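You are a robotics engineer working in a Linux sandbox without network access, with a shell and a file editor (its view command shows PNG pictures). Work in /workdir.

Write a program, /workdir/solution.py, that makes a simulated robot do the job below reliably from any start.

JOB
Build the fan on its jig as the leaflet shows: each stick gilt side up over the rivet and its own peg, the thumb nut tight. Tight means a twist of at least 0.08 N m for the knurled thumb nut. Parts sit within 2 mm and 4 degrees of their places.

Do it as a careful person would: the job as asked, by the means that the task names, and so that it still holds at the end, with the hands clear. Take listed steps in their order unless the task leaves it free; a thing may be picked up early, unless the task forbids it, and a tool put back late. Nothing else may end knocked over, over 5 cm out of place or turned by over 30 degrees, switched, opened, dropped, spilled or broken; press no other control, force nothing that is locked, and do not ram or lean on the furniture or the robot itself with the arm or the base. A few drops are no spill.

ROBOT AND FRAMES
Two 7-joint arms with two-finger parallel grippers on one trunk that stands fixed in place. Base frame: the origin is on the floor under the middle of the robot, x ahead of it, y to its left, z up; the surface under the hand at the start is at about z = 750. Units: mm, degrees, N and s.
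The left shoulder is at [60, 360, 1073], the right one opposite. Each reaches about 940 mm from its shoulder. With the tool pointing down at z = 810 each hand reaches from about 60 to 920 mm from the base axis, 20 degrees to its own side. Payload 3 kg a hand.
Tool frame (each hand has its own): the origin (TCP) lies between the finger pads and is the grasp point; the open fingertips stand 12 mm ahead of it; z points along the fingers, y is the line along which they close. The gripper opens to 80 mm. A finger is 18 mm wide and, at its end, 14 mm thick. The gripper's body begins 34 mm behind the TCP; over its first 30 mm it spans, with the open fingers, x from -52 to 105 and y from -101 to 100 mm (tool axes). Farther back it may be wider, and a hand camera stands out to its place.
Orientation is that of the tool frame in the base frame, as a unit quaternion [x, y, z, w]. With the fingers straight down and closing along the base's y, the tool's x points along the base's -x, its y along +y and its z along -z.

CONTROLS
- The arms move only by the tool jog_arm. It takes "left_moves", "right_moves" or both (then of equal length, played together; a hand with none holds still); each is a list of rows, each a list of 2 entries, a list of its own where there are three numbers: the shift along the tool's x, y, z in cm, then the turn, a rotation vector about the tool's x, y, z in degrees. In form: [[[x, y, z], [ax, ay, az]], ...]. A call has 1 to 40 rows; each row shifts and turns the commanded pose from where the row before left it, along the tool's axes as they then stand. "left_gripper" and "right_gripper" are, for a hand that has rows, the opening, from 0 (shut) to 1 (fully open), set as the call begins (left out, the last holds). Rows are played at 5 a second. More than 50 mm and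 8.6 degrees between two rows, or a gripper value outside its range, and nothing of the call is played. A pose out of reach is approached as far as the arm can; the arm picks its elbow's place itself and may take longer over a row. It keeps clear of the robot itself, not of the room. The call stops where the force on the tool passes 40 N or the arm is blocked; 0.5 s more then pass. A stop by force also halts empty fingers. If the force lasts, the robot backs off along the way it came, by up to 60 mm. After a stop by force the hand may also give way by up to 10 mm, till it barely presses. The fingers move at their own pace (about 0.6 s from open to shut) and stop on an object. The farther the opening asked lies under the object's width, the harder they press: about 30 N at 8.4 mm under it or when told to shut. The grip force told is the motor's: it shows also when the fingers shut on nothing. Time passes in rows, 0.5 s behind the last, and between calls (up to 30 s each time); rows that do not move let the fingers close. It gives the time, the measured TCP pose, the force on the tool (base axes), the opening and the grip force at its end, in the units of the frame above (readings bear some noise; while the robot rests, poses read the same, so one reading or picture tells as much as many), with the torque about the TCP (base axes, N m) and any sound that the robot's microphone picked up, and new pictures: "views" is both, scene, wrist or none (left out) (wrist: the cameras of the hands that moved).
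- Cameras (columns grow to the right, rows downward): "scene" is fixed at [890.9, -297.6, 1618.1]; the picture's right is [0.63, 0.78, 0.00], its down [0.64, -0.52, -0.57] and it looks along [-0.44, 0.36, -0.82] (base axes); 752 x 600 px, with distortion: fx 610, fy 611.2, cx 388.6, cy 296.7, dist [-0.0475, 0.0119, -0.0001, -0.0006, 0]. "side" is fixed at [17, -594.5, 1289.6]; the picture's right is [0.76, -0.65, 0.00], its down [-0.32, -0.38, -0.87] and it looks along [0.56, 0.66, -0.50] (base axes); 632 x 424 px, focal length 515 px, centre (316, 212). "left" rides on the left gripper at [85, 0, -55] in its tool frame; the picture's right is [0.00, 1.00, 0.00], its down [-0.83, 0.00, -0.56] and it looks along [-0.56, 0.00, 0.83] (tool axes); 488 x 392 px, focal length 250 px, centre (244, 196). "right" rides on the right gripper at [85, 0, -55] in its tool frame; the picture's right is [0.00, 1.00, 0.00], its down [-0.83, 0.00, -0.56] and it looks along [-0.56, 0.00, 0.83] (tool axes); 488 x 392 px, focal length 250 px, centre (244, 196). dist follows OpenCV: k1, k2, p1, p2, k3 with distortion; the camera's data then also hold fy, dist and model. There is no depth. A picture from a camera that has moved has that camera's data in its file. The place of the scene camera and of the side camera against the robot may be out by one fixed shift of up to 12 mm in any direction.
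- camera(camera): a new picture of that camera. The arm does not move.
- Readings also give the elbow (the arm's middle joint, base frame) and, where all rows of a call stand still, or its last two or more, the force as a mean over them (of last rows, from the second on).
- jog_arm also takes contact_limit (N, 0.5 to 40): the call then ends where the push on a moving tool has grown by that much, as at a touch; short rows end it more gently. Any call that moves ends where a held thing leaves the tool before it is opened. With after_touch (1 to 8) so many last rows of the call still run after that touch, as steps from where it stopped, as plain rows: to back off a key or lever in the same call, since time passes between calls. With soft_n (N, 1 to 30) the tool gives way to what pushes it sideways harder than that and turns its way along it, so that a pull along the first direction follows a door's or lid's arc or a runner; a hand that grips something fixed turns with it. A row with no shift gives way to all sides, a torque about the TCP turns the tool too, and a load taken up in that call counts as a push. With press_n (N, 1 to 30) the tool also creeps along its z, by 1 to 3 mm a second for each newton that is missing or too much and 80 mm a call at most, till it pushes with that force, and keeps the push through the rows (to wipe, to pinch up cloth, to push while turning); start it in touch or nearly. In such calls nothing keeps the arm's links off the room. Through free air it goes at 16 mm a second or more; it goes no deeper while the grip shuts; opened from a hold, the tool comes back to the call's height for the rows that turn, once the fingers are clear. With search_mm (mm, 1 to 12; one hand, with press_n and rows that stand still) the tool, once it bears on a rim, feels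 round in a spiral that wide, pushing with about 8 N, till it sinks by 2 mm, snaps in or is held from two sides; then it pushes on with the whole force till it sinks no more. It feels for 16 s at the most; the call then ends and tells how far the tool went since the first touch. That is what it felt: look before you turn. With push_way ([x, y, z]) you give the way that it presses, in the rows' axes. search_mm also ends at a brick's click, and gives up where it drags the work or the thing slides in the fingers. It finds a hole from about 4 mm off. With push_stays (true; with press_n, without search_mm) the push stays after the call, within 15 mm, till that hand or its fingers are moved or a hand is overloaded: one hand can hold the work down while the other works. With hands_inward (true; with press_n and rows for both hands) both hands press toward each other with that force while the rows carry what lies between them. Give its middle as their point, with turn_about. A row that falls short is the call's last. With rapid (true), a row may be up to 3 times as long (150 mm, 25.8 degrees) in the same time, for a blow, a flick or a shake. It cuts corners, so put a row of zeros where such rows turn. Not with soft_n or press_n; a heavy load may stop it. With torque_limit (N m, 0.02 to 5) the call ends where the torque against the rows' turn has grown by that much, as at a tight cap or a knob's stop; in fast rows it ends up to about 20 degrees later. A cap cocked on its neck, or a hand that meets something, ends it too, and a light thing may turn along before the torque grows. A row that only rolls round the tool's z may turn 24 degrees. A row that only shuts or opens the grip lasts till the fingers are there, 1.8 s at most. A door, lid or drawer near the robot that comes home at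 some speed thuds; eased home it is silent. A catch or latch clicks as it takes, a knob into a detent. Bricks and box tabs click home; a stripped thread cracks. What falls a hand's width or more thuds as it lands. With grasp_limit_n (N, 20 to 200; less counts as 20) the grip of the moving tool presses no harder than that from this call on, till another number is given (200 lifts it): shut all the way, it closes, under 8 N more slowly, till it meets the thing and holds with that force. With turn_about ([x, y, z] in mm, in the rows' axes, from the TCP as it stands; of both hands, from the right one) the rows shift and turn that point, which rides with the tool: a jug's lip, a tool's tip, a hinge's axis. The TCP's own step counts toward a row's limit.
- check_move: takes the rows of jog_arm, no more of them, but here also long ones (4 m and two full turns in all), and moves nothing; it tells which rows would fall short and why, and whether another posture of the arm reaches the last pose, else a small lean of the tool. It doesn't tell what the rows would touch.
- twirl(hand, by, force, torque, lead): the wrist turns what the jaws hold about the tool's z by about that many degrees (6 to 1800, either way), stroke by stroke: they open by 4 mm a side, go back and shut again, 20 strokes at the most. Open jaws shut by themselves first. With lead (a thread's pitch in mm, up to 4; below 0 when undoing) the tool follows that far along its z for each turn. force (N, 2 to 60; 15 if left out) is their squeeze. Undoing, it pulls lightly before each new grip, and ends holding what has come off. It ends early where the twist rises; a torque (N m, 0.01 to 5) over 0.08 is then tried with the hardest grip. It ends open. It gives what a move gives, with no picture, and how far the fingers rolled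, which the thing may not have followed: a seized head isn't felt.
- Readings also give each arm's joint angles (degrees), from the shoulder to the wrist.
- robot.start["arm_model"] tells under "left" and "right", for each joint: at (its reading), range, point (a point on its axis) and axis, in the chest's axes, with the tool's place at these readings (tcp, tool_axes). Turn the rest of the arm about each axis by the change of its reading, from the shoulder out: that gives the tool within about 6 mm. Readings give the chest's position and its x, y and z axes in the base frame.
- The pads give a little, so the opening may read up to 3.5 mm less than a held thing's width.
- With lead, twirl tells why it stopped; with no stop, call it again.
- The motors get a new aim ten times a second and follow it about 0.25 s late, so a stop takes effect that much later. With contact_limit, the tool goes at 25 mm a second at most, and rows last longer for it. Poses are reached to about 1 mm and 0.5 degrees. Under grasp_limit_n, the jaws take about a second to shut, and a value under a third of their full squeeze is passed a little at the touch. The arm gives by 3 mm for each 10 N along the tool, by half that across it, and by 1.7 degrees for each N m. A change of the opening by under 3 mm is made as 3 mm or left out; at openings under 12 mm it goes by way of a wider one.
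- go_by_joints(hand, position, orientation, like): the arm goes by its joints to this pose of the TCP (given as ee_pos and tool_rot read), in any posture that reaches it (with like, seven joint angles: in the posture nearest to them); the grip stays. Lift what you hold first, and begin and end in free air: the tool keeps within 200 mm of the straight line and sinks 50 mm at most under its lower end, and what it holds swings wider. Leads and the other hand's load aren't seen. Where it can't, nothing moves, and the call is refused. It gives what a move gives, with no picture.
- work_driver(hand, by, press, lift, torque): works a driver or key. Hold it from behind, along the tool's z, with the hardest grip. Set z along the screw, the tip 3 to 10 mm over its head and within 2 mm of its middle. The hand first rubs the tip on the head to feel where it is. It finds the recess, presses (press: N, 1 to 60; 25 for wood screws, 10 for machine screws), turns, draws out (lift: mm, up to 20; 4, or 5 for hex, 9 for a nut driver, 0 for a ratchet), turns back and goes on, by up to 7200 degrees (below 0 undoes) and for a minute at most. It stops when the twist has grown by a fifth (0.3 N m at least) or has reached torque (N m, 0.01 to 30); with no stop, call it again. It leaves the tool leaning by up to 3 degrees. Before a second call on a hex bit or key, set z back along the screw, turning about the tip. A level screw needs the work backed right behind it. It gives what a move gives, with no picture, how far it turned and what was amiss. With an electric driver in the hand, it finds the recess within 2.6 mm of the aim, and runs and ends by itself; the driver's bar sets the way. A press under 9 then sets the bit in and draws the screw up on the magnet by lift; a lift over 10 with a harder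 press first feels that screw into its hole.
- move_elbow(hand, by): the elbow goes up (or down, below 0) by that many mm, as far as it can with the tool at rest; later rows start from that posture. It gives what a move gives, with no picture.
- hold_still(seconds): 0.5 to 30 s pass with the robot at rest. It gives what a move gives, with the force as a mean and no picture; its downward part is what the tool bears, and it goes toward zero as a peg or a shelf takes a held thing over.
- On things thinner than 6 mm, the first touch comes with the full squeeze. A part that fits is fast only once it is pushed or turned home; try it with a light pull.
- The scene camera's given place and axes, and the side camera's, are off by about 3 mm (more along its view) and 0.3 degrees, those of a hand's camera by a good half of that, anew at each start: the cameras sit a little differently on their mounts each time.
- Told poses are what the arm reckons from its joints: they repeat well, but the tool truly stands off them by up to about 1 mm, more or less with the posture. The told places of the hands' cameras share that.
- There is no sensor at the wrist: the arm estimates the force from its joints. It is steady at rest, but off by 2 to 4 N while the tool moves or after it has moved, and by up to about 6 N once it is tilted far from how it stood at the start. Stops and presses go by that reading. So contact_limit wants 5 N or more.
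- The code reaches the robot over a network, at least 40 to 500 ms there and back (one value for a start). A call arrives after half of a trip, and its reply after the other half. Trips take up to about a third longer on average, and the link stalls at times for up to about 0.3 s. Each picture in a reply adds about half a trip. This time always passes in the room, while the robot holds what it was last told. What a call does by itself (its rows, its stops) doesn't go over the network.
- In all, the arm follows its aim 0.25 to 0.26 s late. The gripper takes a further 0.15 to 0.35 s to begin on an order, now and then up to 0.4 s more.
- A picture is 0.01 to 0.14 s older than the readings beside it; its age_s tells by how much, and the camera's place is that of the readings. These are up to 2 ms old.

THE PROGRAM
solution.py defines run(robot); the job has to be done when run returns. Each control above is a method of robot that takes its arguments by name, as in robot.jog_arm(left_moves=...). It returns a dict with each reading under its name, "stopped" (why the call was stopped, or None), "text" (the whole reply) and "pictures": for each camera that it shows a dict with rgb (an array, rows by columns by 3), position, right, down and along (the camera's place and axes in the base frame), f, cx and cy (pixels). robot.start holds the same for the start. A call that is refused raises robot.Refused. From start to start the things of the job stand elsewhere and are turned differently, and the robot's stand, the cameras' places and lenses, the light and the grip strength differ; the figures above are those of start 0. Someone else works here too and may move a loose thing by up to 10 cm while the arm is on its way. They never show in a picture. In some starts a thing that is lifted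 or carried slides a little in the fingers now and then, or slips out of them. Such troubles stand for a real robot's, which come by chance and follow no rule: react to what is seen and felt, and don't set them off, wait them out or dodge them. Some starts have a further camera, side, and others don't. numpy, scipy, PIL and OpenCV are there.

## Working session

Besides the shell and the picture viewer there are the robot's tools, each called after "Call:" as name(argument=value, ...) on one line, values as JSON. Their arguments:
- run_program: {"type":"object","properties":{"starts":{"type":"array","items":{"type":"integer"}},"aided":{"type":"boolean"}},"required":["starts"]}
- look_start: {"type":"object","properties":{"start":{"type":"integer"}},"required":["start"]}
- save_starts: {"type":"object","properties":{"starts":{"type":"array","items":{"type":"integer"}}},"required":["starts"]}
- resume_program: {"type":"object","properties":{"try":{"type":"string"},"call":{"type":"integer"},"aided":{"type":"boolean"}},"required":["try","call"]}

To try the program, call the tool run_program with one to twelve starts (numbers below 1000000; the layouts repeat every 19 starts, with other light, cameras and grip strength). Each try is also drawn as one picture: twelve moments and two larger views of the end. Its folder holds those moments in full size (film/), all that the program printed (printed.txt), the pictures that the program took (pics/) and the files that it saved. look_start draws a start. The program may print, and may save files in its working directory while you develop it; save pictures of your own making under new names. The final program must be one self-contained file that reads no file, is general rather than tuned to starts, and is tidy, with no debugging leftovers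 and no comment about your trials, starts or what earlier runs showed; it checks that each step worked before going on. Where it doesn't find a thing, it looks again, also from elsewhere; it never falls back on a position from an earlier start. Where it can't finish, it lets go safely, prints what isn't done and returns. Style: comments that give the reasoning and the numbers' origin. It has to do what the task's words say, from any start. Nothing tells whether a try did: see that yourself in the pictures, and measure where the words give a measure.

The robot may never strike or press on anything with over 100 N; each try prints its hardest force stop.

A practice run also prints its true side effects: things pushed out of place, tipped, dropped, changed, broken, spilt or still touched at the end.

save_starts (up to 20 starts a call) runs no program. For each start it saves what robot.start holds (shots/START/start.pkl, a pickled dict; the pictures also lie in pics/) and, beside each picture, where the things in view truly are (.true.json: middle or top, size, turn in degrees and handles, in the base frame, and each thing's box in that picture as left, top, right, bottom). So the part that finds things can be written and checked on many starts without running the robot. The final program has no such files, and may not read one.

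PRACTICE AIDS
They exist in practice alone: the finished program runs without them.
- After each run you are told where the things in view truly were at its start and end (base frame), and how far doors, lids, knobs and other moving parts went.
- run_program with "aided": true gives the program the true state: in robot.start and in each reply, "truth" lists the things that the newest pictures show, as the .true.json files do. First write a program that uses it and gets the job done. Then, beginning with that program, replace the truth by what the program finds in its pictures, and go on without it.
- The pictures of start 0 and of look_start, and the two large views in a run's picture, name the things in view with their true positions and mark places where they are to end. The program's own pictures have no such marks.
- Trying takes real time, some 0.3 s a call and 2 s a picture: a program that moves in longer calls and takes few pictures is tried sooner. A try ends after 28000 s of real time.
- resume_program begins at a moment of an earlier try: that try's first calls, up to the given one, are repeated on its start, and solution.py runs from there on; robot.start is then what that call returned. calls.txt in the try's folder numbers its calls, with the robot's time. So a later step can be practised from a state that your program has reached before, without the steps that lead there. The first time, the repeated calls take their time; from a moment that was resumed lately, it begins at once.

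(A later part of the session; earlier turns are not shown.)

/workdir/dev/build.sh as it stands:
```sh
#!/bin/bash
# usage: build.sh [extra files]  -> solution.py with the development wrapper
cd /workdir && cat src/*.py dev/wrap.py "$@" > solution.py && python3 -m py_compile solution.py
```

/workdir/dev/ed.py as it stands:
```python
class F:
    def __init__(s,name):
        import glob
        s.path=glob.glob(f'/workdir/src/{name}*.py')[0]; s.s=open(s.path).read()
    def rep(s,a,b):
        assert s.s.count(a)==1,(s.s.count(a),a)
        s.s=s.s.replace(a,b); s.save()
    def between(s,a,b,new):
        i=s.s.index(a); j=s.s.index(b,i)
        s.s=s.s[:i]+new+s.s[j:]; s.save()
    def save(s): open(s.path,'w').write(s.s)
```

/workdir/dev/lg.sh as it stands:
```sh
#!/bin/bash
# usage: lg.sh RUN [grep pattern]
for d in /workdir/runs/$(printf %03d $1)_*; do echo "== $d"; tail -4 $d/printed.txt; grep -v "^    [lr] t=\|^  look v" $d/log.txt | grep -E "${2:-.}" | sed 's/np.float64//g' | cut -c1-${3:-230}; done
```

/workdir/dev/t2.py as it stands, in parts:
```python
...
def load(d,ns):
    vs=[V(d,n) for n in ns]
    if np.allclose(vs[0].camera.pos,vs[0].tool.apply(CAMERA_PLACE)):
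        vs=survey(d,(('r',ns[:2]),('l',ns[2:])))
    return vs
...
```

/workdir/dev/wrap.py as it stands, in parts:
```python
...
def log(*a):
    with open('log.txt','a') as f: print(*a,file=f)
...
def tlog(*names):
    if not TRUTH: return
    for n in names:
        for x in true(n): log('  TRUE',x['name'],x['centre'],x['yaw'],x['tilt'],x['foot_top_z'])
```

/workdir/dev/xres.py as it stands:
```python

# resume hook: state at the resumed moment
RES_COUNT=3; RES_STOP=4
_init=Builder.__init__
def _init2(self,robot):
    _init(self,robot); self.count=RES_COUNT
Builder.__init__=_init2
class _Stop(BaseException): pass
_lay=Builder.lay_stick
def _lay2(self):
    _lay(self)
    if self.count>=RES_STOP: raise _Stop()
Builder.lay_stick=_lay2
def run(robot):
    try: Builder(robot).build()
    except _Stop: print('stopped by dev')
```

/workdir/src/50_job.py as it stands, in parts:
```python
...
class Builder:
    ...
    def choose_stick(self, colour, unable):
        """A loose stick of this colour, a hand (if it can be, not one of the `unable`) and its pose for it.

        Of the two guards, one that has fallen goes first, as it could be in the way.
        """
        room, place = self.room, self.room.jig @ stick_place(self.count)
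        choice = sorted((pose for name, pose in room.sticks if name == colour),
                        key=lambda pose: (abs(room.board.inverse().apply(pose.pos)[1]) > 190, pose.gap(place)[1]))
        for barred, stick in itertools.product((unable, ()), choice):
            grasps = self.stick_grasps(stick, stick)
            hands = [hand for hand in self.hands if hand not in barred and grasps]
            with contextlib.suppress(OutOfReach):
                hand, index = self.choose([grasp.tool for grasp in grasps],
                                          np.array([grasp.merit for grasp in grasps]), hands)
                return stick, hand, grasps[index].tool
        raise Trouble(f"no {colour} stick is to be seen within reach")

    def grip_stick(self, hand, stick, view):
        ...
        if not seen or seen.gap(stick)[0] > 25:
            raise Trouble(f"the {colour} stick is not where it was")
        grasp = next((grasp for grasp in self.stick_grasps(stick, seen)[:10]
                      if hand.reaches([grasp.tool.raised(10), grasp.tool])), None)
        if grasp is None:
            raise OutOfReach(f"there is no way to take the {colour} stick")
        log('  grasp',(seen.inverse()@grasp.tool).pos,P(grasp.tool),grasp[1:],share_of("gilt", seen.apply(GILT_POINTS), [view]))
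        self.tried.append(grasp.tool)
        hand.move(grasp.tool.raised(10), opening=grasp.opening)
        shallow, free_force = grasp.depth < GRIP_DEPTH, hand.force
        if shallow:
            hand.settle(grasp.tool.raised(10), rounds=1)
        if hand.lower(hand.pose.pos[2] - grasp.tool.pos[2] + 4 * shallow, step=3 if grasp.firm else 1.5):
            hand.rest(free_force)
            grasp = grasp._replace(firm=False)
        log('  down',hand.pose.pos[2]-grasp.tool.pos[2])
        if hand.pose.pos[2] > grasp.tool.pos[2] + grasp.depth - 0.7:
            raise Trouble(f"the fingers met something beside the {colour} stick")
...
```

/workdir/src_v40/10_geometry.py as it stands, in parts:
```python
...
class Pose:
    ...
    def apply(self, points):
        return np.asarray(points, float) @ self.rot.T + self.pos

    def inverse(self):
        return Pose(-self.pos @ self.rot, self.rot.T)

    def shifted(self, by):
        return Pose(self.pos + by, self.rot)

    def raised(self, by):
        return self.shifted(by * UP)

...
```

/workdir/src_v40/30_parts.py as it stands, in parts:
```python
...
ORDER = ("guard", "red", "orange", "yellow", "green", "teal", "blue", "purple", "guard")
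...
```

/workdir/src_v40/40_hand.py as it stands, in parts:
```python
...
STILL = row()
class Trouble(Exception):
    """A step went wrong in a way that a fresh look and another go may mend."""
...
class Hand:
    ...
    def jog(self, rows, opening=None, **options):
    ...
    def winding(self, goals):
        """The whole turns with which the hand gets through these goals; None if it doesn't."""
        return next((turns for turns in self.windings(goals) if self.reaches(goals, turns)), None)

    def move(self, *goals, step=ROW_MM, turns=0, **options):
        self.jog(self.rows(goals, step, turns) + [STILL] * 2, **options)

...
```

Call:
resume_program(try="040_start62", call=346, aided=true)

```text
start 62: the program ran to its end; ended at 1058 s after 268 calls; force stops 0; side effects: none; picture: runs/041_start62/film.png
truly, at the start (base frame, mm): fan jig middle [493.0, 50.0, 780.0], turned -90.0 degrees; fan rivet middle [256.0, 79.0, 766.0], turned 86.0 degrees; fan guard stick middle [373.0, 347.0, 770.0], turned 90.0 degrees; red fan stick middle [538.0, -246.0, 770.0], turned -90.0 degrees; orange fan stick middle [503.0, 347.0, 770.0], turned 90.0 degrees; yellow fan stick middle [343.0, -246.0, 770.0], turned -90.0 degrees; green fan stick middle [603.0, -246.0, 770.0], turned -90.0 degrees; teal fan stick middle [438.0, 347.0, 770.0], turned 90.0 degrees; blue fan stick middle [408.0, -246.0, 770.0], turned -90.0 degrees; purple fan stick middle [568.0, 347.0, 770.0], turned 90.0 degrees; fan guard stick middle [473.0, -246.0, 770.0], turned -90.0 degrees; knurled thumb nut middle [357.0, 128.0, 766.0], turned 72.0 degrees; fan leaflet middle [768.0, 5.0, 883.0], turned -88.0 degrees; fan kit board middle [468.0, 50.0, 759.0],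 turned -90.0 degrees
truly, at the end (base frame, mm): fan jig middle [493.0, 50.0, 780.0], turned -90.0 degrees; fan rivet middle [414.0, 51.0, 789.0], turned 90.0 degrees; fan guard stick middle [459.0, 118.0, 779.0], turned 56.0 degrees; red fan stick middle [474.0, 105.0, 781.0], turned 42.0 degrees; orange fan stick middle [486.0, 89.0, 783.0], turned 28.0 degrees; yellow fan stick middle [509.0, 61.0, 783.0], turned 16.0 degrees; green fan stick middle [603.0, -246.0, 770.0], turned -90.0 degrees; teal fan stick middle [438.0, 347.0, 770.0], turned 90.0 degrees; blue fan stick middle [408.0, -246.0, 770.0], turned -90.0 degrees; purple fan stick middle [568.0, 347.0, 770.0], turned 90.0 degrees; fan guard stick middle [473.0, -246.0, 770.0], turned -90.0 degrees; knurled thumb nut middle [357.0, 128.0, 766.0], turned 72.0 degrees
Looking again: the yellow stick is not where it was
Looking again: the yellow stick is not where it was
Looking again: the yellow stick is not where it was
Looking again: the yellow stick is not where it was
Looking again: the yellow stick is not where it was
Looking again: the yellow stick is not where it was
Looking again: the yellow stick is not where it was
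Looking again: the yellow stick is not where it was
Not done: the yellow stick, the green stick, the teal stick, the blue stick, the purple stick, the guard stick, the thumb nut
```

```bash
cd /workdir; grep -v "^    [lr] t=" runs/041_start62/log.txt | sed 's/np.float64//g' | cut -c1-220 | sed -n 1,50p
```

```text
  look v001
  look v002
  look v003
  look v004
  look v005
  look v006
  stick yellow (430.25,38.35,774.16) yaw 16.17 tilt 26.02 -> (430.09,37.89,779.78) yaw 15.77 tilt 36.21 0.86 0.99 4
  stick green (603.57,-164.86,765.74) yaw -90.40 tilt 1.64 -> (602.30,-165.15,771.17) yaw -89.83 tilt 2.40 1.0 0.99 2
  stick teal (439.44,265.20,769.30) yaw 90.32 tilt 1.54 -> (438.10,265.76,772.18) yaw 90.06 tilt 0.45 0.82 0.98 4
  stick blue (406.97,-164.85,768.45) yaw -89.66 tilt 4.37 -> (407.03,-165.63,771.98) yaw -89.82 tilt 2.40 0.99 0.98 2
  stick purple (569.59,265.47,765.93) yaw 90.79 tilt 2.76 -> (567.90,265.35,771.86) yaw 89.88 tilt 2.67 0.87 0.99 4
  stick guard (471.10,-164.68,766.33) yaw -89.22 tilt 3.31 -> (472.05,-165.44,771.66) yaw -89.87 tilt 1.75 0.96 0.99 2
SURVEY (467.59,50.17,758.91) yaw -0.11 tilt 0.01 (413.03,51.01,760.82) yaw -0.43 tilt 0.24 [('yellow', 780, 36), ('green', 771, 2), ('teal', 772, 0), ('blue', 772, 2), ('purple', 772, 3), ('guard', 772, 2)] [array([697.5
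  look v007
  look v008
  recognise 13 [((2.78), 'nut', 1, 177, 767), ((2.48), 'nut', 90, -94, 769), ((2.33), 'nut', 88, 98, 769), ((2.31), 'nut', 90, -81, 769), ((2.3), 'nut', 89, 79, 769)]
FOUND nut (358.08,128.12,758.99) yaw -0.83 tilt 1.14
  TRUE knurled thumb nut [357.0, 128.0, 766.0] 72.0 0 [759.0, 773.0]
  look v009
STICK yellow left None
  TRUE yellow fan stick [509.0, 61.0, 783.0] 16.0 35 [764.0, 802.0]
TROUBLE the yellow stick is not where it was
  look v010
  look v011
  look v012
  look v013
  look v014
  look v015
  stick yellow (430.85,37.58,784.56) yaw 16.92 tilt 20.38 -> (431.58,38.49,782.10) yaw 15.84 tilt 34.54 0.99 0.98 2
  stick green (602.88,-165.13,772.32) yaw -90.12 tilt 1.47 -> (602.17,-165.20,771.84) yaw -89.84 tilt 2.41 1.0 0.97 3
  stick teal (438.33,264.94,769.61) yaw 90.10 tilt 4.28 -> (438.44,265.75,772.67) yaw 90.22 tilt 1.54 0.88 0.97 4
  stick blue (406.48,-164.72,768.73) yaw -89.37 tilt 2.40 -> (406.96,-165.53,771.89) yaw -89.75 tilt 2.74 0.98 0.99 3
  stick purple (569.15,263.71,770.89) yaw 90.54 tilt 0.46 -> (567.89,265.37,772.12) yaw 89.94 tilt 1.51 0.93 0.97 3
  stick guard (471.19,-164.49,766.35) yaw -89.32 tilt 5.73 -> (472.37,-165.39,772.28) yaw -90.03 tilt 2.47 0.96 0.99 4
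SURVEY (467.76,50.02,758.88) yaw -0.10 tilt 0.01 (413.41,50.85,760.97) yaw -0.11 tilt 0.12 [('yellow', 782, 35), ('green', 772, 2), ('teal', 773, 2), ('blue', 772, 3), ('purple', 772, 2), ('guard', 772, 2)] [array([ 702.
  look v016
  look v017
  recognise 13 [((2.84), 'nut', 2, -173, 767), ((2.34), 'nut', 90, -93, 769), ((2.31), 'nut', 92, -53, 769), ((2.31), 'nut', 89, -80, 769), ((2.27), 'nut', 92, -43, 769)]
FOUND nut (358.01,127.78,758.95) yaw -1.37 tilt 1.60
  TRUE knurled thumb nut [357.0, 128.0, 766.0] 72.0 0 [759.0, 773.0]
  look v018
STICK yellow left None
  TRUE yellow fan stick [509.0, 61.0, 783.0] 16.0 35 [764.0, 802.0]
TROUBLE the yellow stick is not where it was
  look v019
  look v020
  look v021
  look v022
  look v023
  look v024
```

```bash
cd /workdir; cat > /tmp/e.py <<'EOF'
exec(open('/workdir/dev/ed.py').read())
f=F('50')
f.rep('''                return stick, hand, grasps[index].tool
''','''                beyond = max(0.0, stick.inverse().apply(grasps[index].tool.pos)[0] - 48)
                return stick, hand, grasps[index].tool.shifted(-beyond * stick.rot[:, 0] * (1, 1, 0))
''')
f.rep('''        """A loose stick of this colour, a hand (if it can be, not one of the `unable`) and its pose for it.

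        Of the two guards, one that has fallen goes first, as it could be in the way.
''','''        """A loose stick of this colour, a hand (if it can be, not one of the `unable`) and a pose for it.

        The pose is over the shank, from where the camera sees the whole stick. Of the two guards, one
        that has fallen goes first, as it could be in the way.
''')
f.rep('''        hand.move(grasp.tool.raised(10), opening=grasp.opening)
''','''        hand.move(grasp.tool.raised(hand.pose.pos[2] - grasp.tool.pos[2]), grasp.tool.raised(10),
                  opening=grasp.opening)
''')
EOF
python3 /tmp/e.py; cat >> dev/xres.py <<'EOF'
SHIFTS=SHIFTS[:3]
EOF
dev/build.sh dev/xres.py
```

```text
(no output)
```

Call:
resume_program(try="040_start62", call=346, aided=true)

```text
start 62: the program ran to its end; ended at 674 s after 63 calls; force stops 0; side effects: none; picture: runs/042_start62/film.png
truly, at the start (base frame, mm): fan jig middle [493.0, 50.0, 780.0], turned -90.0 degrees; fan rivet middle [256.0, 79.0, 766.0], turned 86.0 degrees; fan guard stick middle [373.0, 347.0, 770.0], turned 90.0 degrees; red fan stick middle [538.0, -246.0, 770.0], turned -90.0 degrees; orange fan stick middle [503.0, 347.0, 770.0], turned 90.0 degrees; yellow fan stick middle [343.0, -246.0, 770.0], turned -90.0 degrees; green fan stick middle [603.0, -246.0, 770.0], turned -90.0 degrees; teal fan stick middle [438.0, 347.0, 770.0], turned 90.0 degrees; blue fan stick middle [408.0, -246.0, 770.0], turned -90.0 degrees; purple fan stick middle [568.0, 347.0, 770.0], turned 90.0 degrees; fan guard stick middle [473.0, -246.0, 770.0], turned -90.0 degrees; knurled thumb nut middle [357.0, 128.0, 766.0], turned 72.0 degrees; fan leaflet middle [768.0, 5.0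, 883.0], turned -88.0 degrees; fan kit board middle [468.0, 50.0, 759.0], turned -90.0 degrees
truly, at the end (base frame, mm): fan jig middle [493.0, 50.0, 780.0], turned -90.0 degrees; fan rivet middle [414.0, 51.0, 789.0], turned 90.0 degrees; fan guard stick middle [459.0, 118.0, 779.0], turned 56.0 degrees; red fan stick middle [474.0, 105.0, 781.0], turned 42.0 degrees; orange fan stick middle [485.0, 89.0, 783.0], turned 28.0 degrees; yellow fan stick middle [493.0, 70.0, 785.0], turned 14.0 degrees; green fan stick middle [603.0, -246.0, 770.0], turned -90.0 degrees; teal fan stick middle [438.0, 347.0, 770.0], turned 90.0 degrees; blue fan stick middle [408.0, -246.0, 770.0], turned -90.0 degrees; purple fan stick middle [568.0, 347.0, 770.0], turned 90.0 degrees; fan guard stick middle [473.0, -246.0, 770.0], turned -90.0 degrees; knurled thumb nut middle [357.0, 128.0, 766.0], turned 72.0 degrees; fan kit board middle [468.0, 50.0, 759.0], turned -90.0 degrees; fan leaflet middle [768.0, 5.0, 883.0], turned -88.0 degrees
stopped by dev
```

```bash
cd /workdir; sed 's/np.float64//g' runs/042_start62/log.txt | cut -c1-220 | sed -n '/STICK yellow/,$p' | head -60
```

```text
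STICK yellow left (431.60,38.31,780.40) yaw 15.72 tilt 34.12
  TRUE yellow fan stick [509.0, 61.0, 783.0] 16.0 35 [764.0, 802.0]
  grasp [160.57   6.01   8.92] (585.40,81.59,799.68) yaw -164.28 tilt 180.00 ((53.863363638437065), 0.0, 14.0, False, 26.8) 0.9230769230769231
    l t=618.3 [585.5  82.5 809.7] h 15.9 sw [ 0.1  -0.13] w 54.4 gf 0.1 f [1.  0.4 0.6] q [ 40  32 -12 117  12  32  36] 
    l t=620.5 [585.3  82.6 800.5] h 15.9 sw [ 0.1  -0.13] w 54.4 gf 0.0 f [-0.4 -0.3  1.2] q [ 42  33 -13 116  14  32  35] 
  down 0.8209187583584026
    l t=623.0 [585.4  80.9 803.9] h 15.9 sw [-0.11  0.02] w 1.7 gf 32.9 f [-0.6 -2.3  6.7] q [ 42  33 -13 116  14  32  34] 
    l t=625.6 [585.5  82.6 815.9] h 15.9 sw [ 0.1  -0.13] w 1.7 gf 32.8 f [ 0.8  0.1 -0.5] q [ 42  31 -14 117  13  33  35] 
PUTBACK yellow (508.08,265.09,770.93) yaw 89.89 tilt 0.01 14.832525987632437 [90.  0.  0.]
    l t=630.8 [524.  425.  826.7] h 89.8 sw [-14.95  -0.02] w 1.7 gf 32.6 f [ 0.1 -0.2 -1. ] q [ 12  16 -12 147  53   4  39] 
    l t=632.5 [523.9 424.9 817.2] h 89.8 sw [-14.87   0.06] w 1.7 gf 33.0 f [0.  0.3 0.8] q [  9  18  -8 146  57   2  35] 
    l t=634.7 [523.9 424.9 817.1] h 89.8 sw [-14.87   0.06] w 15.5 gf 0.1 f [0.  0.3 0.8] q [  9  18  -8 146  57   2  35] 
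    l t=636.2 [523.1 424.6 856.9] h 89.8 sw [-14.87   0.06] w 15.5 gf 0.1 f [ 0.2 -0.6 -0.1] q [ 21  10 -23 150  39   7  51] 
    l t=639.4 [508.5 309.9 827.7] h 89.7 sw [-0.24 -0.08] w 33.6 gf 0.0 f [1.3 0.2 0.3] q [ 46  16 -35 146  24  23  79] 
    l t=640.4 [508.5 309.9 827.8] h 89.7 sw [-0.24 -0.08] w 33.6 gf 0.0 f [1.3 0.1 0.2] q [ 46  16 -35 146  24  23  79] 
  look v010
  stick yellow (508.08,265.09,770.93) yaw 89.89 tilt 0.01 -> (520.13,262.78,772.36) yaw 95.12 tilt 0.41 1.0 0.98 1
STICK yellow left (520.13,262.78,772.36) yaw 95.12 tilt 0.41
  TRUE yellow fan stick [512.0, 344.0, 770.0] 95.0 0 [769.0, 771.0]
  grasp [43.97  0.05  8.3 ] (516.20,306.61,780.52) yaw -84.88 tilt 180.00 ((34.80440677966102), (14.804406779661019), 3.7, True, 43.0) 0.9230769230769231
    l t=642.4 [516.6 306.4 789.9] h 95.3 sw [0.09 0.24] w 33.6 gf 0.1 f [-0.2  0.  -0.3] q [ 40  23 -28 142  34  20  78] 
    l t=644.0 [516.6 306.1 781.2] h 95.3 sw [0.09 0.24] w 33.6 gf 0.0 f [-0.1  0.3 -0.4] q [ 39  25 -26 142  35  19  76] 
  down 0.6817081039114328
    l t=646.1 [516.6 306.1 781.2] h 95.3 sw [0.08 0.08] w 13.7 gf 20.7 f [ 0.   0.2 -0.4] q [ 39  25 -26 142  35  19  76] 
    l t=647.9 [516.6 306.1 781.2] h 95.3 sw [0.08 0.08] w 13.7 gf 20.1 f [ 0.   0.3 -0.4] q [ 39  25 -26 142  35  19  76] 
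    l t=649.3 [516.  306.5 790.9] h 95.3 sw [0.09 0.24] w 13.7 gf 20.5 f [ 1.2  0.1 -1.1] q [ 40  23 -28 142  33  20  78] 
    l t=653.4 [469.8  63.4 824.8] h 14.1 sw [0.14 0.21] w 13.7 gf 20.5 f [0.  1.  0.8] q [ 51  20 -14 136  11  26  42] 
    l t=654.3 [469.8  63.4 824.8] h 14.1 sw [0.14 0.21] w 13.7 gf 20.5 f [-0.1  1.   0.8] q [ 51  20 -14 136  11  26  42] 
  look v011
  held [43.82 -0.12  8.18] [-0.09  0.11  0.06] 0.98 1
  jig (413.67,50.85,761.18) yaw -0.29 tilt 0.04 0.85
  rivet [0.28 0.06 0.01] 0.95
    l t=655.6 [456.3  61.9 819.5] h 13.2 sw [ 0.19 -0.37] w 13.7 gf 20.2 f [-0.3 -0.2  0.3] q [ 52  19 -14 138  10  24  43] 
    l t=656.8 [456.8  61.2 819.5] h 13.7 sw [ 0.19 -0.37] w 13.7 gf 20.2 f [-0.2  0.   0.3] q [ 52  19 -14 138  10  24  44] 
    l t=657.9 [456.1  60.6 819.7] h 13.7 sw [ 0.19 -0.37] w 13.7 gf 20.3 f [-0.4  0.4  0.2] q [ 52  19 -14 138  10  24  44] 
    l t=659.7 [455.7  60.9 812.7] h 13.7 sw [ 0.19 -0.37] w 13.7 gf 20.2 f [-0.3  0.2  0.2] q [ 52  20 -13 138  10  23  44] 
    l t=663.7 [455.3  61.7 811.1] h 14.0 sw [-0.23 -3.78] w 13.7 gf 20.5 f [ 0.3 -0.6  0.1] q [ 55  20 -15 139   7  19  47] 
    l t=664.7 [455.3  61.7 811. ] h 14.0 sw [-0.23 -3.78] w 13.7 gf 20.2 f [ 0.3 -0.6  0.1] q [ 55  20 -15 139   7  19  47] 
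  look v012
  held [43.93 -0.11  8.02] [-0.07  0.21  0.03] 0.95 1
TRIAL 3 0 12 (15, 15) [-0.58  0.38 -1.25] slip [ 0.02  0.1  -0.03]
    l t=665.9 [455.6  61.7 809.9] h 14.0 sw [-0.23 -3.78] w 13.7 gf 20.6 f [ 0.2 -0.5  0.3] q [ 55  21 -15 139   7  18  47] 
    l t=666.9 [455.6  61.7 809.9] h 14.0 sw [-0.23 -3.78] w 13.7 gf 20.4 f [ 0.2 -0.6  0.2] q [ 55  21 -15 139   7  18  47] 
  look v013
  held [43.95 -0.11  8.  ] [-0.08  0.22  0.02] 0.97 1
TRIAL+ -2.317754859063662
    l t=668.1 [455.9  60.9 809.7] h 14.0 sw [ 0.05 -4.28] w 13.7 gf 20.2 f [ 0.1 -0.2  0.1] q [ 55  21 -16 139   7  18  48] 
    l t=669.9 [456.5  61.6 797.9] h 13.6 sw [-0.37 -0.19] w 13.7 gf 19.9 f [ 0.6 -0.1  0. ] q [ 50  23 -11 137  12  21  42] 
    l t=671.9 [456.6  61.6 797.9] h 13.6 sw [-0.37 -0.19] w 25.6 gf 0.0 f [ 0.6 -0.2  0. ] q [ 50  23 -11 137  12  21  42] 
    l t=673.4 [456.4  61.5 837.4] h 13.6 sw [-0.25 -0.2 ] w 25.6 gf 0.1 f [1.  1.  0.3] q [ 51  16 -13 138   9  26  44] 
    l t=674.4 [456.4  61.5 837.4] h 13.6 sw [-0.37 -0.19] w 25.6 gf 0.0 f [1.1 0.9 0.2] q [ 51  16 -13 138   9  26  44] 
  look v014
  jig (413.46,50.55,761.01) yaw -0.28 tilt 0.05 0.95
LAID 3 (0.66,0.34,0.02) yaw -0.18 tilt 0.01 [ 0.66 -0.08  0.03] 0.92
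  TRUE yellow fan stick [493.0, 70.0, 785.0] 14.0 0 [784.0, 787.0]
```

```bash
cd /workdir; cat > dev/xdrop2.py <<'EOF'

import random as _random
_travel=Builder.travel; _dropped=set(); _rng=_random.Random()
def _travel2(self,hand,goal,above=0.0,then=(),**o):
    if hand.load and hand.load[0] in ORDER and len(then)==2:
        key=(hand.load[0],self.count)
        if key not in _dropped:
            _dropped.add(key)
            route=self.route(hand,goal.raised(above)); turns=hand.winding([*route,goal,*then])
            if turns is not None:
                rows=hand.rows(route,turns=turns)
                k=len(rows)-_rng.choice((0,1,2,2,3,4))
                log('DROP',key,k,len(rows))
                hand.jog(rows[:k]); hand.jog([STILL]*2,opening=hand.opening+8); hand.jog([STILL]*4,opening=0)
                log('DROPPED',hand.pose.pos); tlog(key[0])
                raise Trouble('dev drop')
    return _travel(self,hand,goal,above,then,**o)
Builder.travel=_travel2
EOF
sed -i 's/^RES_COUNT=3; RES_STOP=4/RES_COUNT=3; RES_STOP=9/; s/^SHIFTS=SHIFTS\[:3\]/SHIFTS=SHIFTS[:5]/' dev/xres.py; dev/build.sh dev/xres.py dev/xdrop2.py
```

```text
(no output)
```

Call:
resume_program(try="040_start62", call=346, aided=true)

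```text
start 62: the program ran to its end; ended at 1600 s after 612 calls; force stops 0; side effects: none; picture: runs/043_start62/film.png
truly, at the start (base frame, mm): fan jig middle [493.0, 50.0, 780.0], turned -90.0 degrees; fan rivet middle [256.0, 79.0, 766.0], turned 86.0 degrees; fan guard stick middle [373.0, 347.0, 770.0], turned 90.0 degrees; red fan stick middle [538.0, -246.0, 770.0], turned -90.0 degrees; orange fan stick middle [503.0, 347.0, 770.0], turned 90.0 degrees; yellow fan stick middle [343.0, -246.0, 770.0], turned -90.0 degrees; green fan stick middle [603.0, -246.0, 770.0], turned -90.0 degrees; teal fan stick middle [438.0, 347.0, 770.0], turned 90.0 degrees; blue fan stick middle [408.0, -246.0, 770.0], turned -90.0 degrees; purple fan stick middle [568.0, 347.0, 770.0], turned 90.0 degrees; fan guard stick middle [473.0, -246.0, 770.0], turned -90.0 degrees; knurled thumb nut middle [357.0, 128.0, 766.0], turned 72.0 degrees; fan leaflet middle [768.0, 5.0, 883.0], turned -88.0 degrees; fan kit board middle [468.0, 50.0, 759.0], turned -90.0 degrees
truly, at the end (base frame, mm): fan jig middle [493.0, 50.0, 780.0], turned -90.0 degrees; fan rivet middle [413.0, 50.0, 789.0], turned 90.0 degrees; fan guard stick middle [459.0, 118.0, 779.0], turned 56.0 degrees; red fan stick middle [473.0, 105.0, 781.0], turned 42.0 degrees; orange fan stick middle [485.0, 88.0, 783.0], turned 28.0 degrees; yellow fan stick middle [492.0, 70.0, 785.0], turned 14.0 degrees; green fan stick middle [494.0, 50.0, 787.0], turned 0.0 degrees; teal fan stick middle [492.0, 30.0, 789.0], turned -14.0 degrees; blue fan stick middle [485.0, 12.0, 791.0], turned -28.0 degrees; purple fan stick middle [473.0, -4.0, 793.0], turned -42.0 degrees; fan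 guard stick middle [468.0, -74.0, 774.0], turned -63.0 degrees; knurled thumb nut middle [357.0, 128.0, 766.0], turned 72.0 degrees
Looking again: the yellow stick is not where it was
Looking again: dev drop
Looking again: dev drop
Looking again: the green stick is not where it was
Looking again: dev drop
Looking again: dev drop
Looking again: dev drop
Looking again: dev drop
Looking again: the guard stick is not where it was
Looking again: the guard stick is not where it was
Looking again: no guard stick is to be seen within reach
Looking again: no guard stick is to be seen within reach
Not done: the guard stick, the thumb nut
```

```bash
cd /workdir; dev/lg.sh 43 "DROP|TROUBLE|^STICK|grasp|LAID|PUTBACK|HANDOVER|ON SHANK|MEET|TRUE.*stick" 170
```

```text
== /workdir/runs/043_start62
Looking again: the guard stick is not where it was
Looking again: no guard stick is to be seen within reach
Looking again: no guard stick is to be seen within reach
Not done: the guard stick, the thumb nut
STICK yellow left (431.74,38.68,780.49) yaw 15.70 tilt 34.13
  TRUE yellow fan stick [509.0, 61.0, 783.0] 16.0 35 [764.0, 802.0]
  grasp [140.57   5.91   8.76] (566.32,76.51,798.63) yaw -164.30 tilt 180.00 ((53.3177964333664), 0.0, 14.0, False, 26.8) 0.9230769230769231
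PUTBACK yellow (508.13,265.12,770.80) yaw 89.88 tilt 0.00 15.053318272461809 [90.  0.  0.]
STICK yellow left None
  TRUE yellow fan stick [514.0, 344.0, 770.0] 96.0 0 [769.0, 771.0]
TROUBLE the yellow stick is not where it was
STICK yellow left (521.97,263.56,772.18) yaw 95.54 tilt 0.29
  TRUE yellow fan stick [514.0, 344.0, 770.0] 96.0 0 [769.0, 771.0]
  grasp [43.97  0.03  8.3 ] (517.72,307.35,780.32) yaw -84.46 tilt 180.00 ((34.80440677966102), (14.804406779661019), 3.7, True, 43.0) 0.9230769230769231
DROP ('yellow', 3) 12 15
DROPPED [473.3  86.6 828.8]
  TRUE yellow fan stick [509.0, 96.0, 788.0] 20.0 14 [780.0, 795.0]
TROUBLE dev drop
STICK yellow left (433.50,66.78,788.15) yaw 20.09 tilt 14.48
  TRUE yellow fan stick [509.0, 96.0, 788.0] 20.0 14 [780.0, 795.0]
  grasp [44.07 -8.94  9.42] (478.60,71.55,795.51) yaw -159.91 tilt 165.54 ((38.80440677966102), (14.804406779661019), (2.4415254367145964), np.False_, (21.88305087342919)
PUTBACK yellow (507.83,264.94,770.98) yaw 89.91 tilt 0.00 15.192368914826659 [1.01 3.14 0.48]
STICK yellow left (508.40,264.96,771.89) yaw 89.16 tilt 0.19
  TRUE yellow fan stick [509.0, 346.0, 770.0] 89.0 0 [769.0, 771.0]
  grasp [43.97  0.01  8.3 ] (509.05,308.95,780.05) yaw -90.84 tilt 180.00 ((34.80440677966102), (14.804406779661019), 3.7, True, 43.0) 0.9230769230769231
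LAID 3 (0.40,0.48,0.00) yaw -0.16 tilt 0.01 [0.4  0.11 0.  ] 0.96
  TRUE yellow fan stick [493.0, 70.0, 785.0] 14.0 0 [784.0, 787.0]
STICK green right (603.01,-165.00,771.62) yaw -89.91 tilt 0.31
  TRUE green fan stick [603.0, -246.0, 770.0] -90.0 0 [769.0, 771.0]
  grasp [ 43.96 -10.     8.3 ] (593.07,-209.02,779.69) yaw 90.09 tilt 180.00 ((44.80440677966102), (14.804406779661019), 3.7, True, 41.0) 0.9230769230769231
DROP ('green', 4) 13 17
DROPPED [480.3   6.6 827.9]
  TRUE green fan stick [515.0, 2.0, 786.0] -18.0 52 [761.0, 812.0]
TROUBLE dev drop
STICK green left (437.67,28.17,782.33) yaw -17.90 tilt 51.55
  TRUE green fan stick [515.0, 2.0, 786.0] -18.0 52 [761.0, 812.0]
  grasp [60.38 -4.15  3.31] (494.62,9.77,791.99) yaw 162.10 tilt 180.00 ((27.68215794224357), 0.0, 14.0, False, 26.8) 0.9230769230769231
PUTBACK green (508.08,264.90,770.83) yaw 89.91 tilt 0.00 14.842735329878849 [-90.   0.   0.]
STICK green left (481.55,264.67,771.97) yaw 79.10 tilt 0.56
  TRUE green fan stick [496.0, 344.0, 770.0] 79.0 0 [769.0, 771.0]
TROUBLE the green stick is not where it was
STICK green left (481.62,264.41,772.27) yaw 79.10 tilt 0.27
  TRUE green fan stick [496.0, 344.0, 770.0] 79.0 0 [769.0, 771.0]
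  grasp [43.97  0.02  8.3 ] (489.94,307.62,780.40) yaw -100.90 tilt 180.00 ((34.80440677966102), (14.804406779661019), 3.7, True, 43.0) 0.9230769230769231
LAID 4 (-0.36,-0.13,0.03) yaw -0.13 tilt 0.03 [-0.37 -0.43  0.09] 0.96
  TRUE green fan stick [494.0, 50.0, 787.0] 0.0 0 [786.0, 789.0]
STICK teal left (438.06,265.22,772.52) yaw 89.74 tilt 0.32
  TRUE teal fan stick [438.0, 347.0, 770.0] 90.0 0 [769.0, 771.0]
  grasp [43.96  0.02  8.3 ] (438.26,309.22,780.60) yaw -90.26 tilt 180.00 ((34.80440677966102), (14.804406779661019), 3.7, True, 43.0) 0.9230769230769231
DROP ('teal', 5) 14 18
DROPPED [464.8  74.6 826.4]
  TRUE teal fan stick [502.0, 74.0, 790.0] -1.0 4 [783.0, 796.0]
TROUBLE dev drop
STICK teal left (420.58,75.44,789.32) yaw -0.81 tilt 2.58
  TRUE teal fan stick [502.0, 74.0, 790.0] -1.0 4 [783.0, 796.0]
  grasp [90.07  0.26  9.52] (510.24,74.18,802.04) yaw 179.19 tilt 177.96 ((48.5919587628866), (28.5919587628866), (2.4779654585775477), np.False_, (26.894172495585916)) 0
PUTBACK teal (507.99,264.92,770.88) yaw 89.92 tilt 0.01 14.899386255254512 [ 0.76 -1.    0.25]
STICK teal left (507.38,264.92,772.11) yaw 89.82 tilt 0.33
  TRUE teal fan stick [507.0, 346.0, 770.0] 90.0 0 [769.0, 771.0]
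  grasp [43.96  0.03  8.3 ] (507.52,308.92,780.22) yaw -90.18 tilt 180.00 ((34.80440677966102), (14.804406779661019), 3.7, True, 43.0) 0.9230769230769231
LAID 5 (-0.37,-0.16,0.01) yaw 0.14 tilt 0.05 [-0.37  0.16  0.12] 0.94
  TRUE teal fan stick [492.0, 31.0, 789.0] -14.0 0 [788.0, 791.0]
STICK blue right (407.90,-165.05,771.70) yaw -89.88 tilt 0.37
  TRUE blue fan stick [408.0, -246.0, 770.0] -90.0 0 [769.0, 771.0]
  grasp [43.95 -0.02  8.3 ] (407.99,-209.05,779.73) yaw 90.12 tilt 180.00 ((34.80440677966102), (14.804406779661019), 3.7, True, 43.0) 0.7692307692307693
DROP ('blue', 6) 11 12
DROPPED [465.1  22.3 826.7]
  TRUE blue fan stick [498.0, 4.0, 796.0] -29.0 3 [790.0, 803.0]
TROUBLE dev drop
STICK blue left (427.40,44.23,793.64) yaw -29.08 tilt 3.18
  TRUE blue fan stick [498.0, 4.0, 796.0] -29.0 3 [790.0, 803.0]
  grasp [48.04  0.08  8.05] (468.94,21.13,804.30) yaw 150.92 tilt 176.87 ((34.796907216494844), (14.796907216494846), (3.951183290937484), True, (41.214312660506764)) 0.7
LAID 6 (-0.39,-0.10,0.07) yaw 0.22 tilt 0.08 [-0.39  0.41  0.24] 0.95
  TRUE blue fan stick [485.0, 12.0, 791.0] -28.0 0 [790.0, 793.0]
STICK purple left (568.14,265.51,772.47) yaw 89.77 tilt 0.26
  TRUE purple fan stick [568.0, 347.0, 770.0] 90.0 0 [769.0, 771.0]
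  grasp [43.96  0.01  8.3 ] (568.32,309.51,780.58) yaw -90.23 tilt 180.00 ((34.80440677966102), (14.804406779661019), 3.7, True, 43.0) 0.9230769230769231
DROP ('purple', 7) 19 21
DROPPED [456.1  12.9 825.9]
  TRUE purple fan stick [483.0, -13.0, 802.0] -42.0 2 [797.0, 807.0]
TROUBLE dev drop
STICK purple left (424.24,42.08,806.76) yaw -42.70 tilt 2.26
  TRUE purple fan stick [483.0, -13.0, 802.0] -42.0 2 [797.0, 807.0]
  grasp [44.    0.01  7.55] (456.77,12.07,812.57) yaw 137.30 tilt 177.74 ((34.80440677966102), (14.804406779661019), 4.451851408328125, True, 43.0) 0.9230769230769231
LAID 7 (-0.55,-0.43,0.17) yaw 0.03 tilt 0.16 [-0.55 -0.36  0.54] 0.94
  TRUE purple fan stick [473.0, -4.0, 793.0] -42.0 1 [791.0, 795.0]
STICK guard right (472.90,-164.65,772.28) yaw -89.89 tilt 0.39
  TRUE fan guard stick [459.0, 118.0, 779.0] 56.0 0 [778.0, 780.0]
  TRUE fan guard stick [473.0, -246.0, 770.0] -90.0 0 [769.0, 771.0]
  grasp [43.94 -0.01  8.3 ] (472.99,-208.65,780.28) yaw 90.11 tilt 180.00 ((34.80440677966102), (14.804406779661019), 3.7, True, 43.0) 0.9230769230769231
DROP ('guard', 8) 6 9
DROPPED [451.5 -40.5 827. ]
  TRUE fan guard stick [459.0, 118.0, 779.0] 56.0 0 [778.0, 780.0]
  TRUE fan guard stick [468.0, -74.0, 774.0] -63.0 0 [773.0, 775.0]
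TROUBLE dev drop
STICK guard left None
  TRUE fan guard stick [459.0, 118.0, 779.0] 56.0 0 [778.0, 780.0]
  TRUE fan guard stick [468.0, -74.0, 774.0] -63.0 0 [773.0, 775.0]
TROUBLE the guard stick is not where it was
STICK guard left None
  TRUE fan guard stick [459.0, 118.0, 779.0] 56.0 0 [778.0, 780.0]
  TRUE fan guard stick [468.0, -74.0, 774.0] -63.0 0 [773.0, 775.0]
TROUBLE the guard stick is not where it was
TROUBLE no guard stick is to be seen within reach
TROUBLE no guard stick is to be seen within reach
```

```bash
cd /workdir; sed 's/np.float64//g' runs/043_start62/log.txt | grep -v "^    [lr] t=" | cut -c1-250 | sed -n "/DROP ('guard/,\$p" | grep -v "recognise\|FOUND\|TRUE knur"
```

```text
DROP ('guard', 8) 6 9
DROPPED [451.5 -40.5 827. ]
  TRUE fan guard stick [459.0, 118.0, 779.0] 56.0 0 [778.0, 780.0]
  TRUE fan guard stick [468.0, -74.0, 774.0] -63.0 0 [773.0, 775.0]
TROUBLE dev drop
  look v103
  look v104
  look v105
  look v106
  look v107
  look v108
  stick guard (430.68,-1.49,773.99) yaw -63.55 tilt 3.11 -> (431.03,-1.98,774.77) yaw -63.47 tilt 2.27 0.9 0.94 4
SURVEY (467.69,49.95,758.87) yaw -0.11 tilt 0.00 (413.01,50.58,759.74) yaw -0.41 tilt 0.29 [('guard', 775, 2)] [array([697.7 , 145.25, 765.5 ]), array([699.66, 182.61, 765.5 ]), array([357.27, 128.48, 765.5 ])] [array([ 83.88,  -1.88, -51.69]), array
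  look v109
  look v110
  look v111
STICK guard left None
  TRUE fan guard stick [459.0, 118.0, 779.0] 56.0 0 [778.0, 780.0]
  TRUE fan guard stick [468.0, -74.0, 774.0] -63.0 0 [773.0, 775.0]
TROUBLE the guard stick is not where it was
  look v112
  look v113
  look v114
  look v115
  look v116
  look v117
  stick guard (430.71,-2.15,774.78) yaw -63.46 tilt 3.91 -> (431.07,-2.14,775.46) yaw -63.39 tilt 1.57 0.95 0.91 4
SURVEY (467.68,49.93,758.89) yaw -0.07 tilt 0.01 (412.81,50.28,759.88) yaw -0.36 tilt 0.34 [('guard', 775, 2)] [array([702.22, 141.07, 765.5 ]), array([354.29, 127.38, 765.5 ])] [array([ 83.88,  -1.88, -51.69]), array([ 81.88,  -0.31, -54.51])]
UNTWIST left [59.1, -11.4, -64.7, 133.4, -11.6, 86.4, 2.5]
  look v118
  look v119
  look v120
STICK guard left None
  TRUE fan guard stick [459.0, 118.0, 779.0] 56.0 0 [778.0, 780.0]
  TRUE fan guard stick [468.0, -74.0, 774.0] -63.0 0 [773.0, 775.0]
TROUBLE the guard stick is not where it was
  look v121
  look v122
  look v123
  look v124
  look v125
  look v126
  stick guard (430.43,-1.76,774.78) yaw -63.48 tilt 0.60 -> (430.82,-1.69,774.64) yaw -63.45 tilt 2.50 0.83 0.95 4
SURVEY (467.78,50.07,758.83) yaw -0.12 tilt 0.01 (413.04,50.45,760.35) yaw -0.18 tilt 0.15 [('guard', 775, 3)] [array([701.62,  20.77, 765.5 ]), array([694.2, 148.9, 765.5]), array([696.01, 175.49, 765.5 ]), array([357.33, 129.05, 765.5 ])] [array([ 
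  look v127
  look v128
TROUBLE no guard stick is to be seen within reach
  look v129
  look v130
  look v131
  look v132
  look v133
  look v134
  stick guard (430.89,-2.07,774.71) yaw -63.31 tilt 1.80 -> (431.22,-1.84,774.80) yaw -63.55 tilt 2.00 0.94 0.97 4
SURVEY (467.72,49.93,758.84) yaw -0.08 tilt 0.00 (413.28,50.16,760.13) yaw -0.21 tilt 0.18 [('guard', 775, 2)] [array([701.3 , 149.33, 765.5 ]), array([354.9 , 128.08, 765.5 ])] [array([ 83.88,  -1.88, -51.69]), array([ 81.88,  -0.31, -54.51])]
  look v135
  look v136
TROUBLE no guard stick is to be seen within reach
```

```bash
cd /workdir; cat dev/mont.py | head -20; python3 dev/mont.py runs/043_start62 2 1.6 v107 v111 v120 v125
```

```text
import cv2,numpy as np,sys
def mont(files,cols,scale=1,out='/tmp/m.png',flip=False,crop=None):
    ims=[]
    for f in files:
        im=cv2.imread(f)
        if im is None: print('missing',f); continue
        if crop: im=im[crop[1]:crop[3],crop[0]:crop[2]]
        if flip: im=im[::-1,::-1]
        im=cv2.resize(im,None,fx=scale,fy=scale,interpolation=cv2.INTER_CUBIC)
        cv2.putText(im,f.split('/')[-1][:-4],(4,16),0,0.55,(0,255,255),1); ims.append(im)
    h=max(i.shape[0] for i in ims);w=max(i.shape[1] for i in ims)
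    ims=[cv2.copyMakeBorder(i,0,h-i.shape[0],0,w-i.shape[1],0) for i in ims]
    while len(ims)%cols: ims.append(np.zeros_like(ims[0]))
    cv2.imwrite(out,np.vstack([np.hstack(ims[i:i+cols]) for i in range(0,len(ims),cols)]))
if __name__=='__main__':
    d=sys.argv[1];cols=int(sys.argv[2]);sc=float(sys.argv[3])
    mont([f'{d}/{n}.png' for n in sys.argv[4:]],cols,sc)
```

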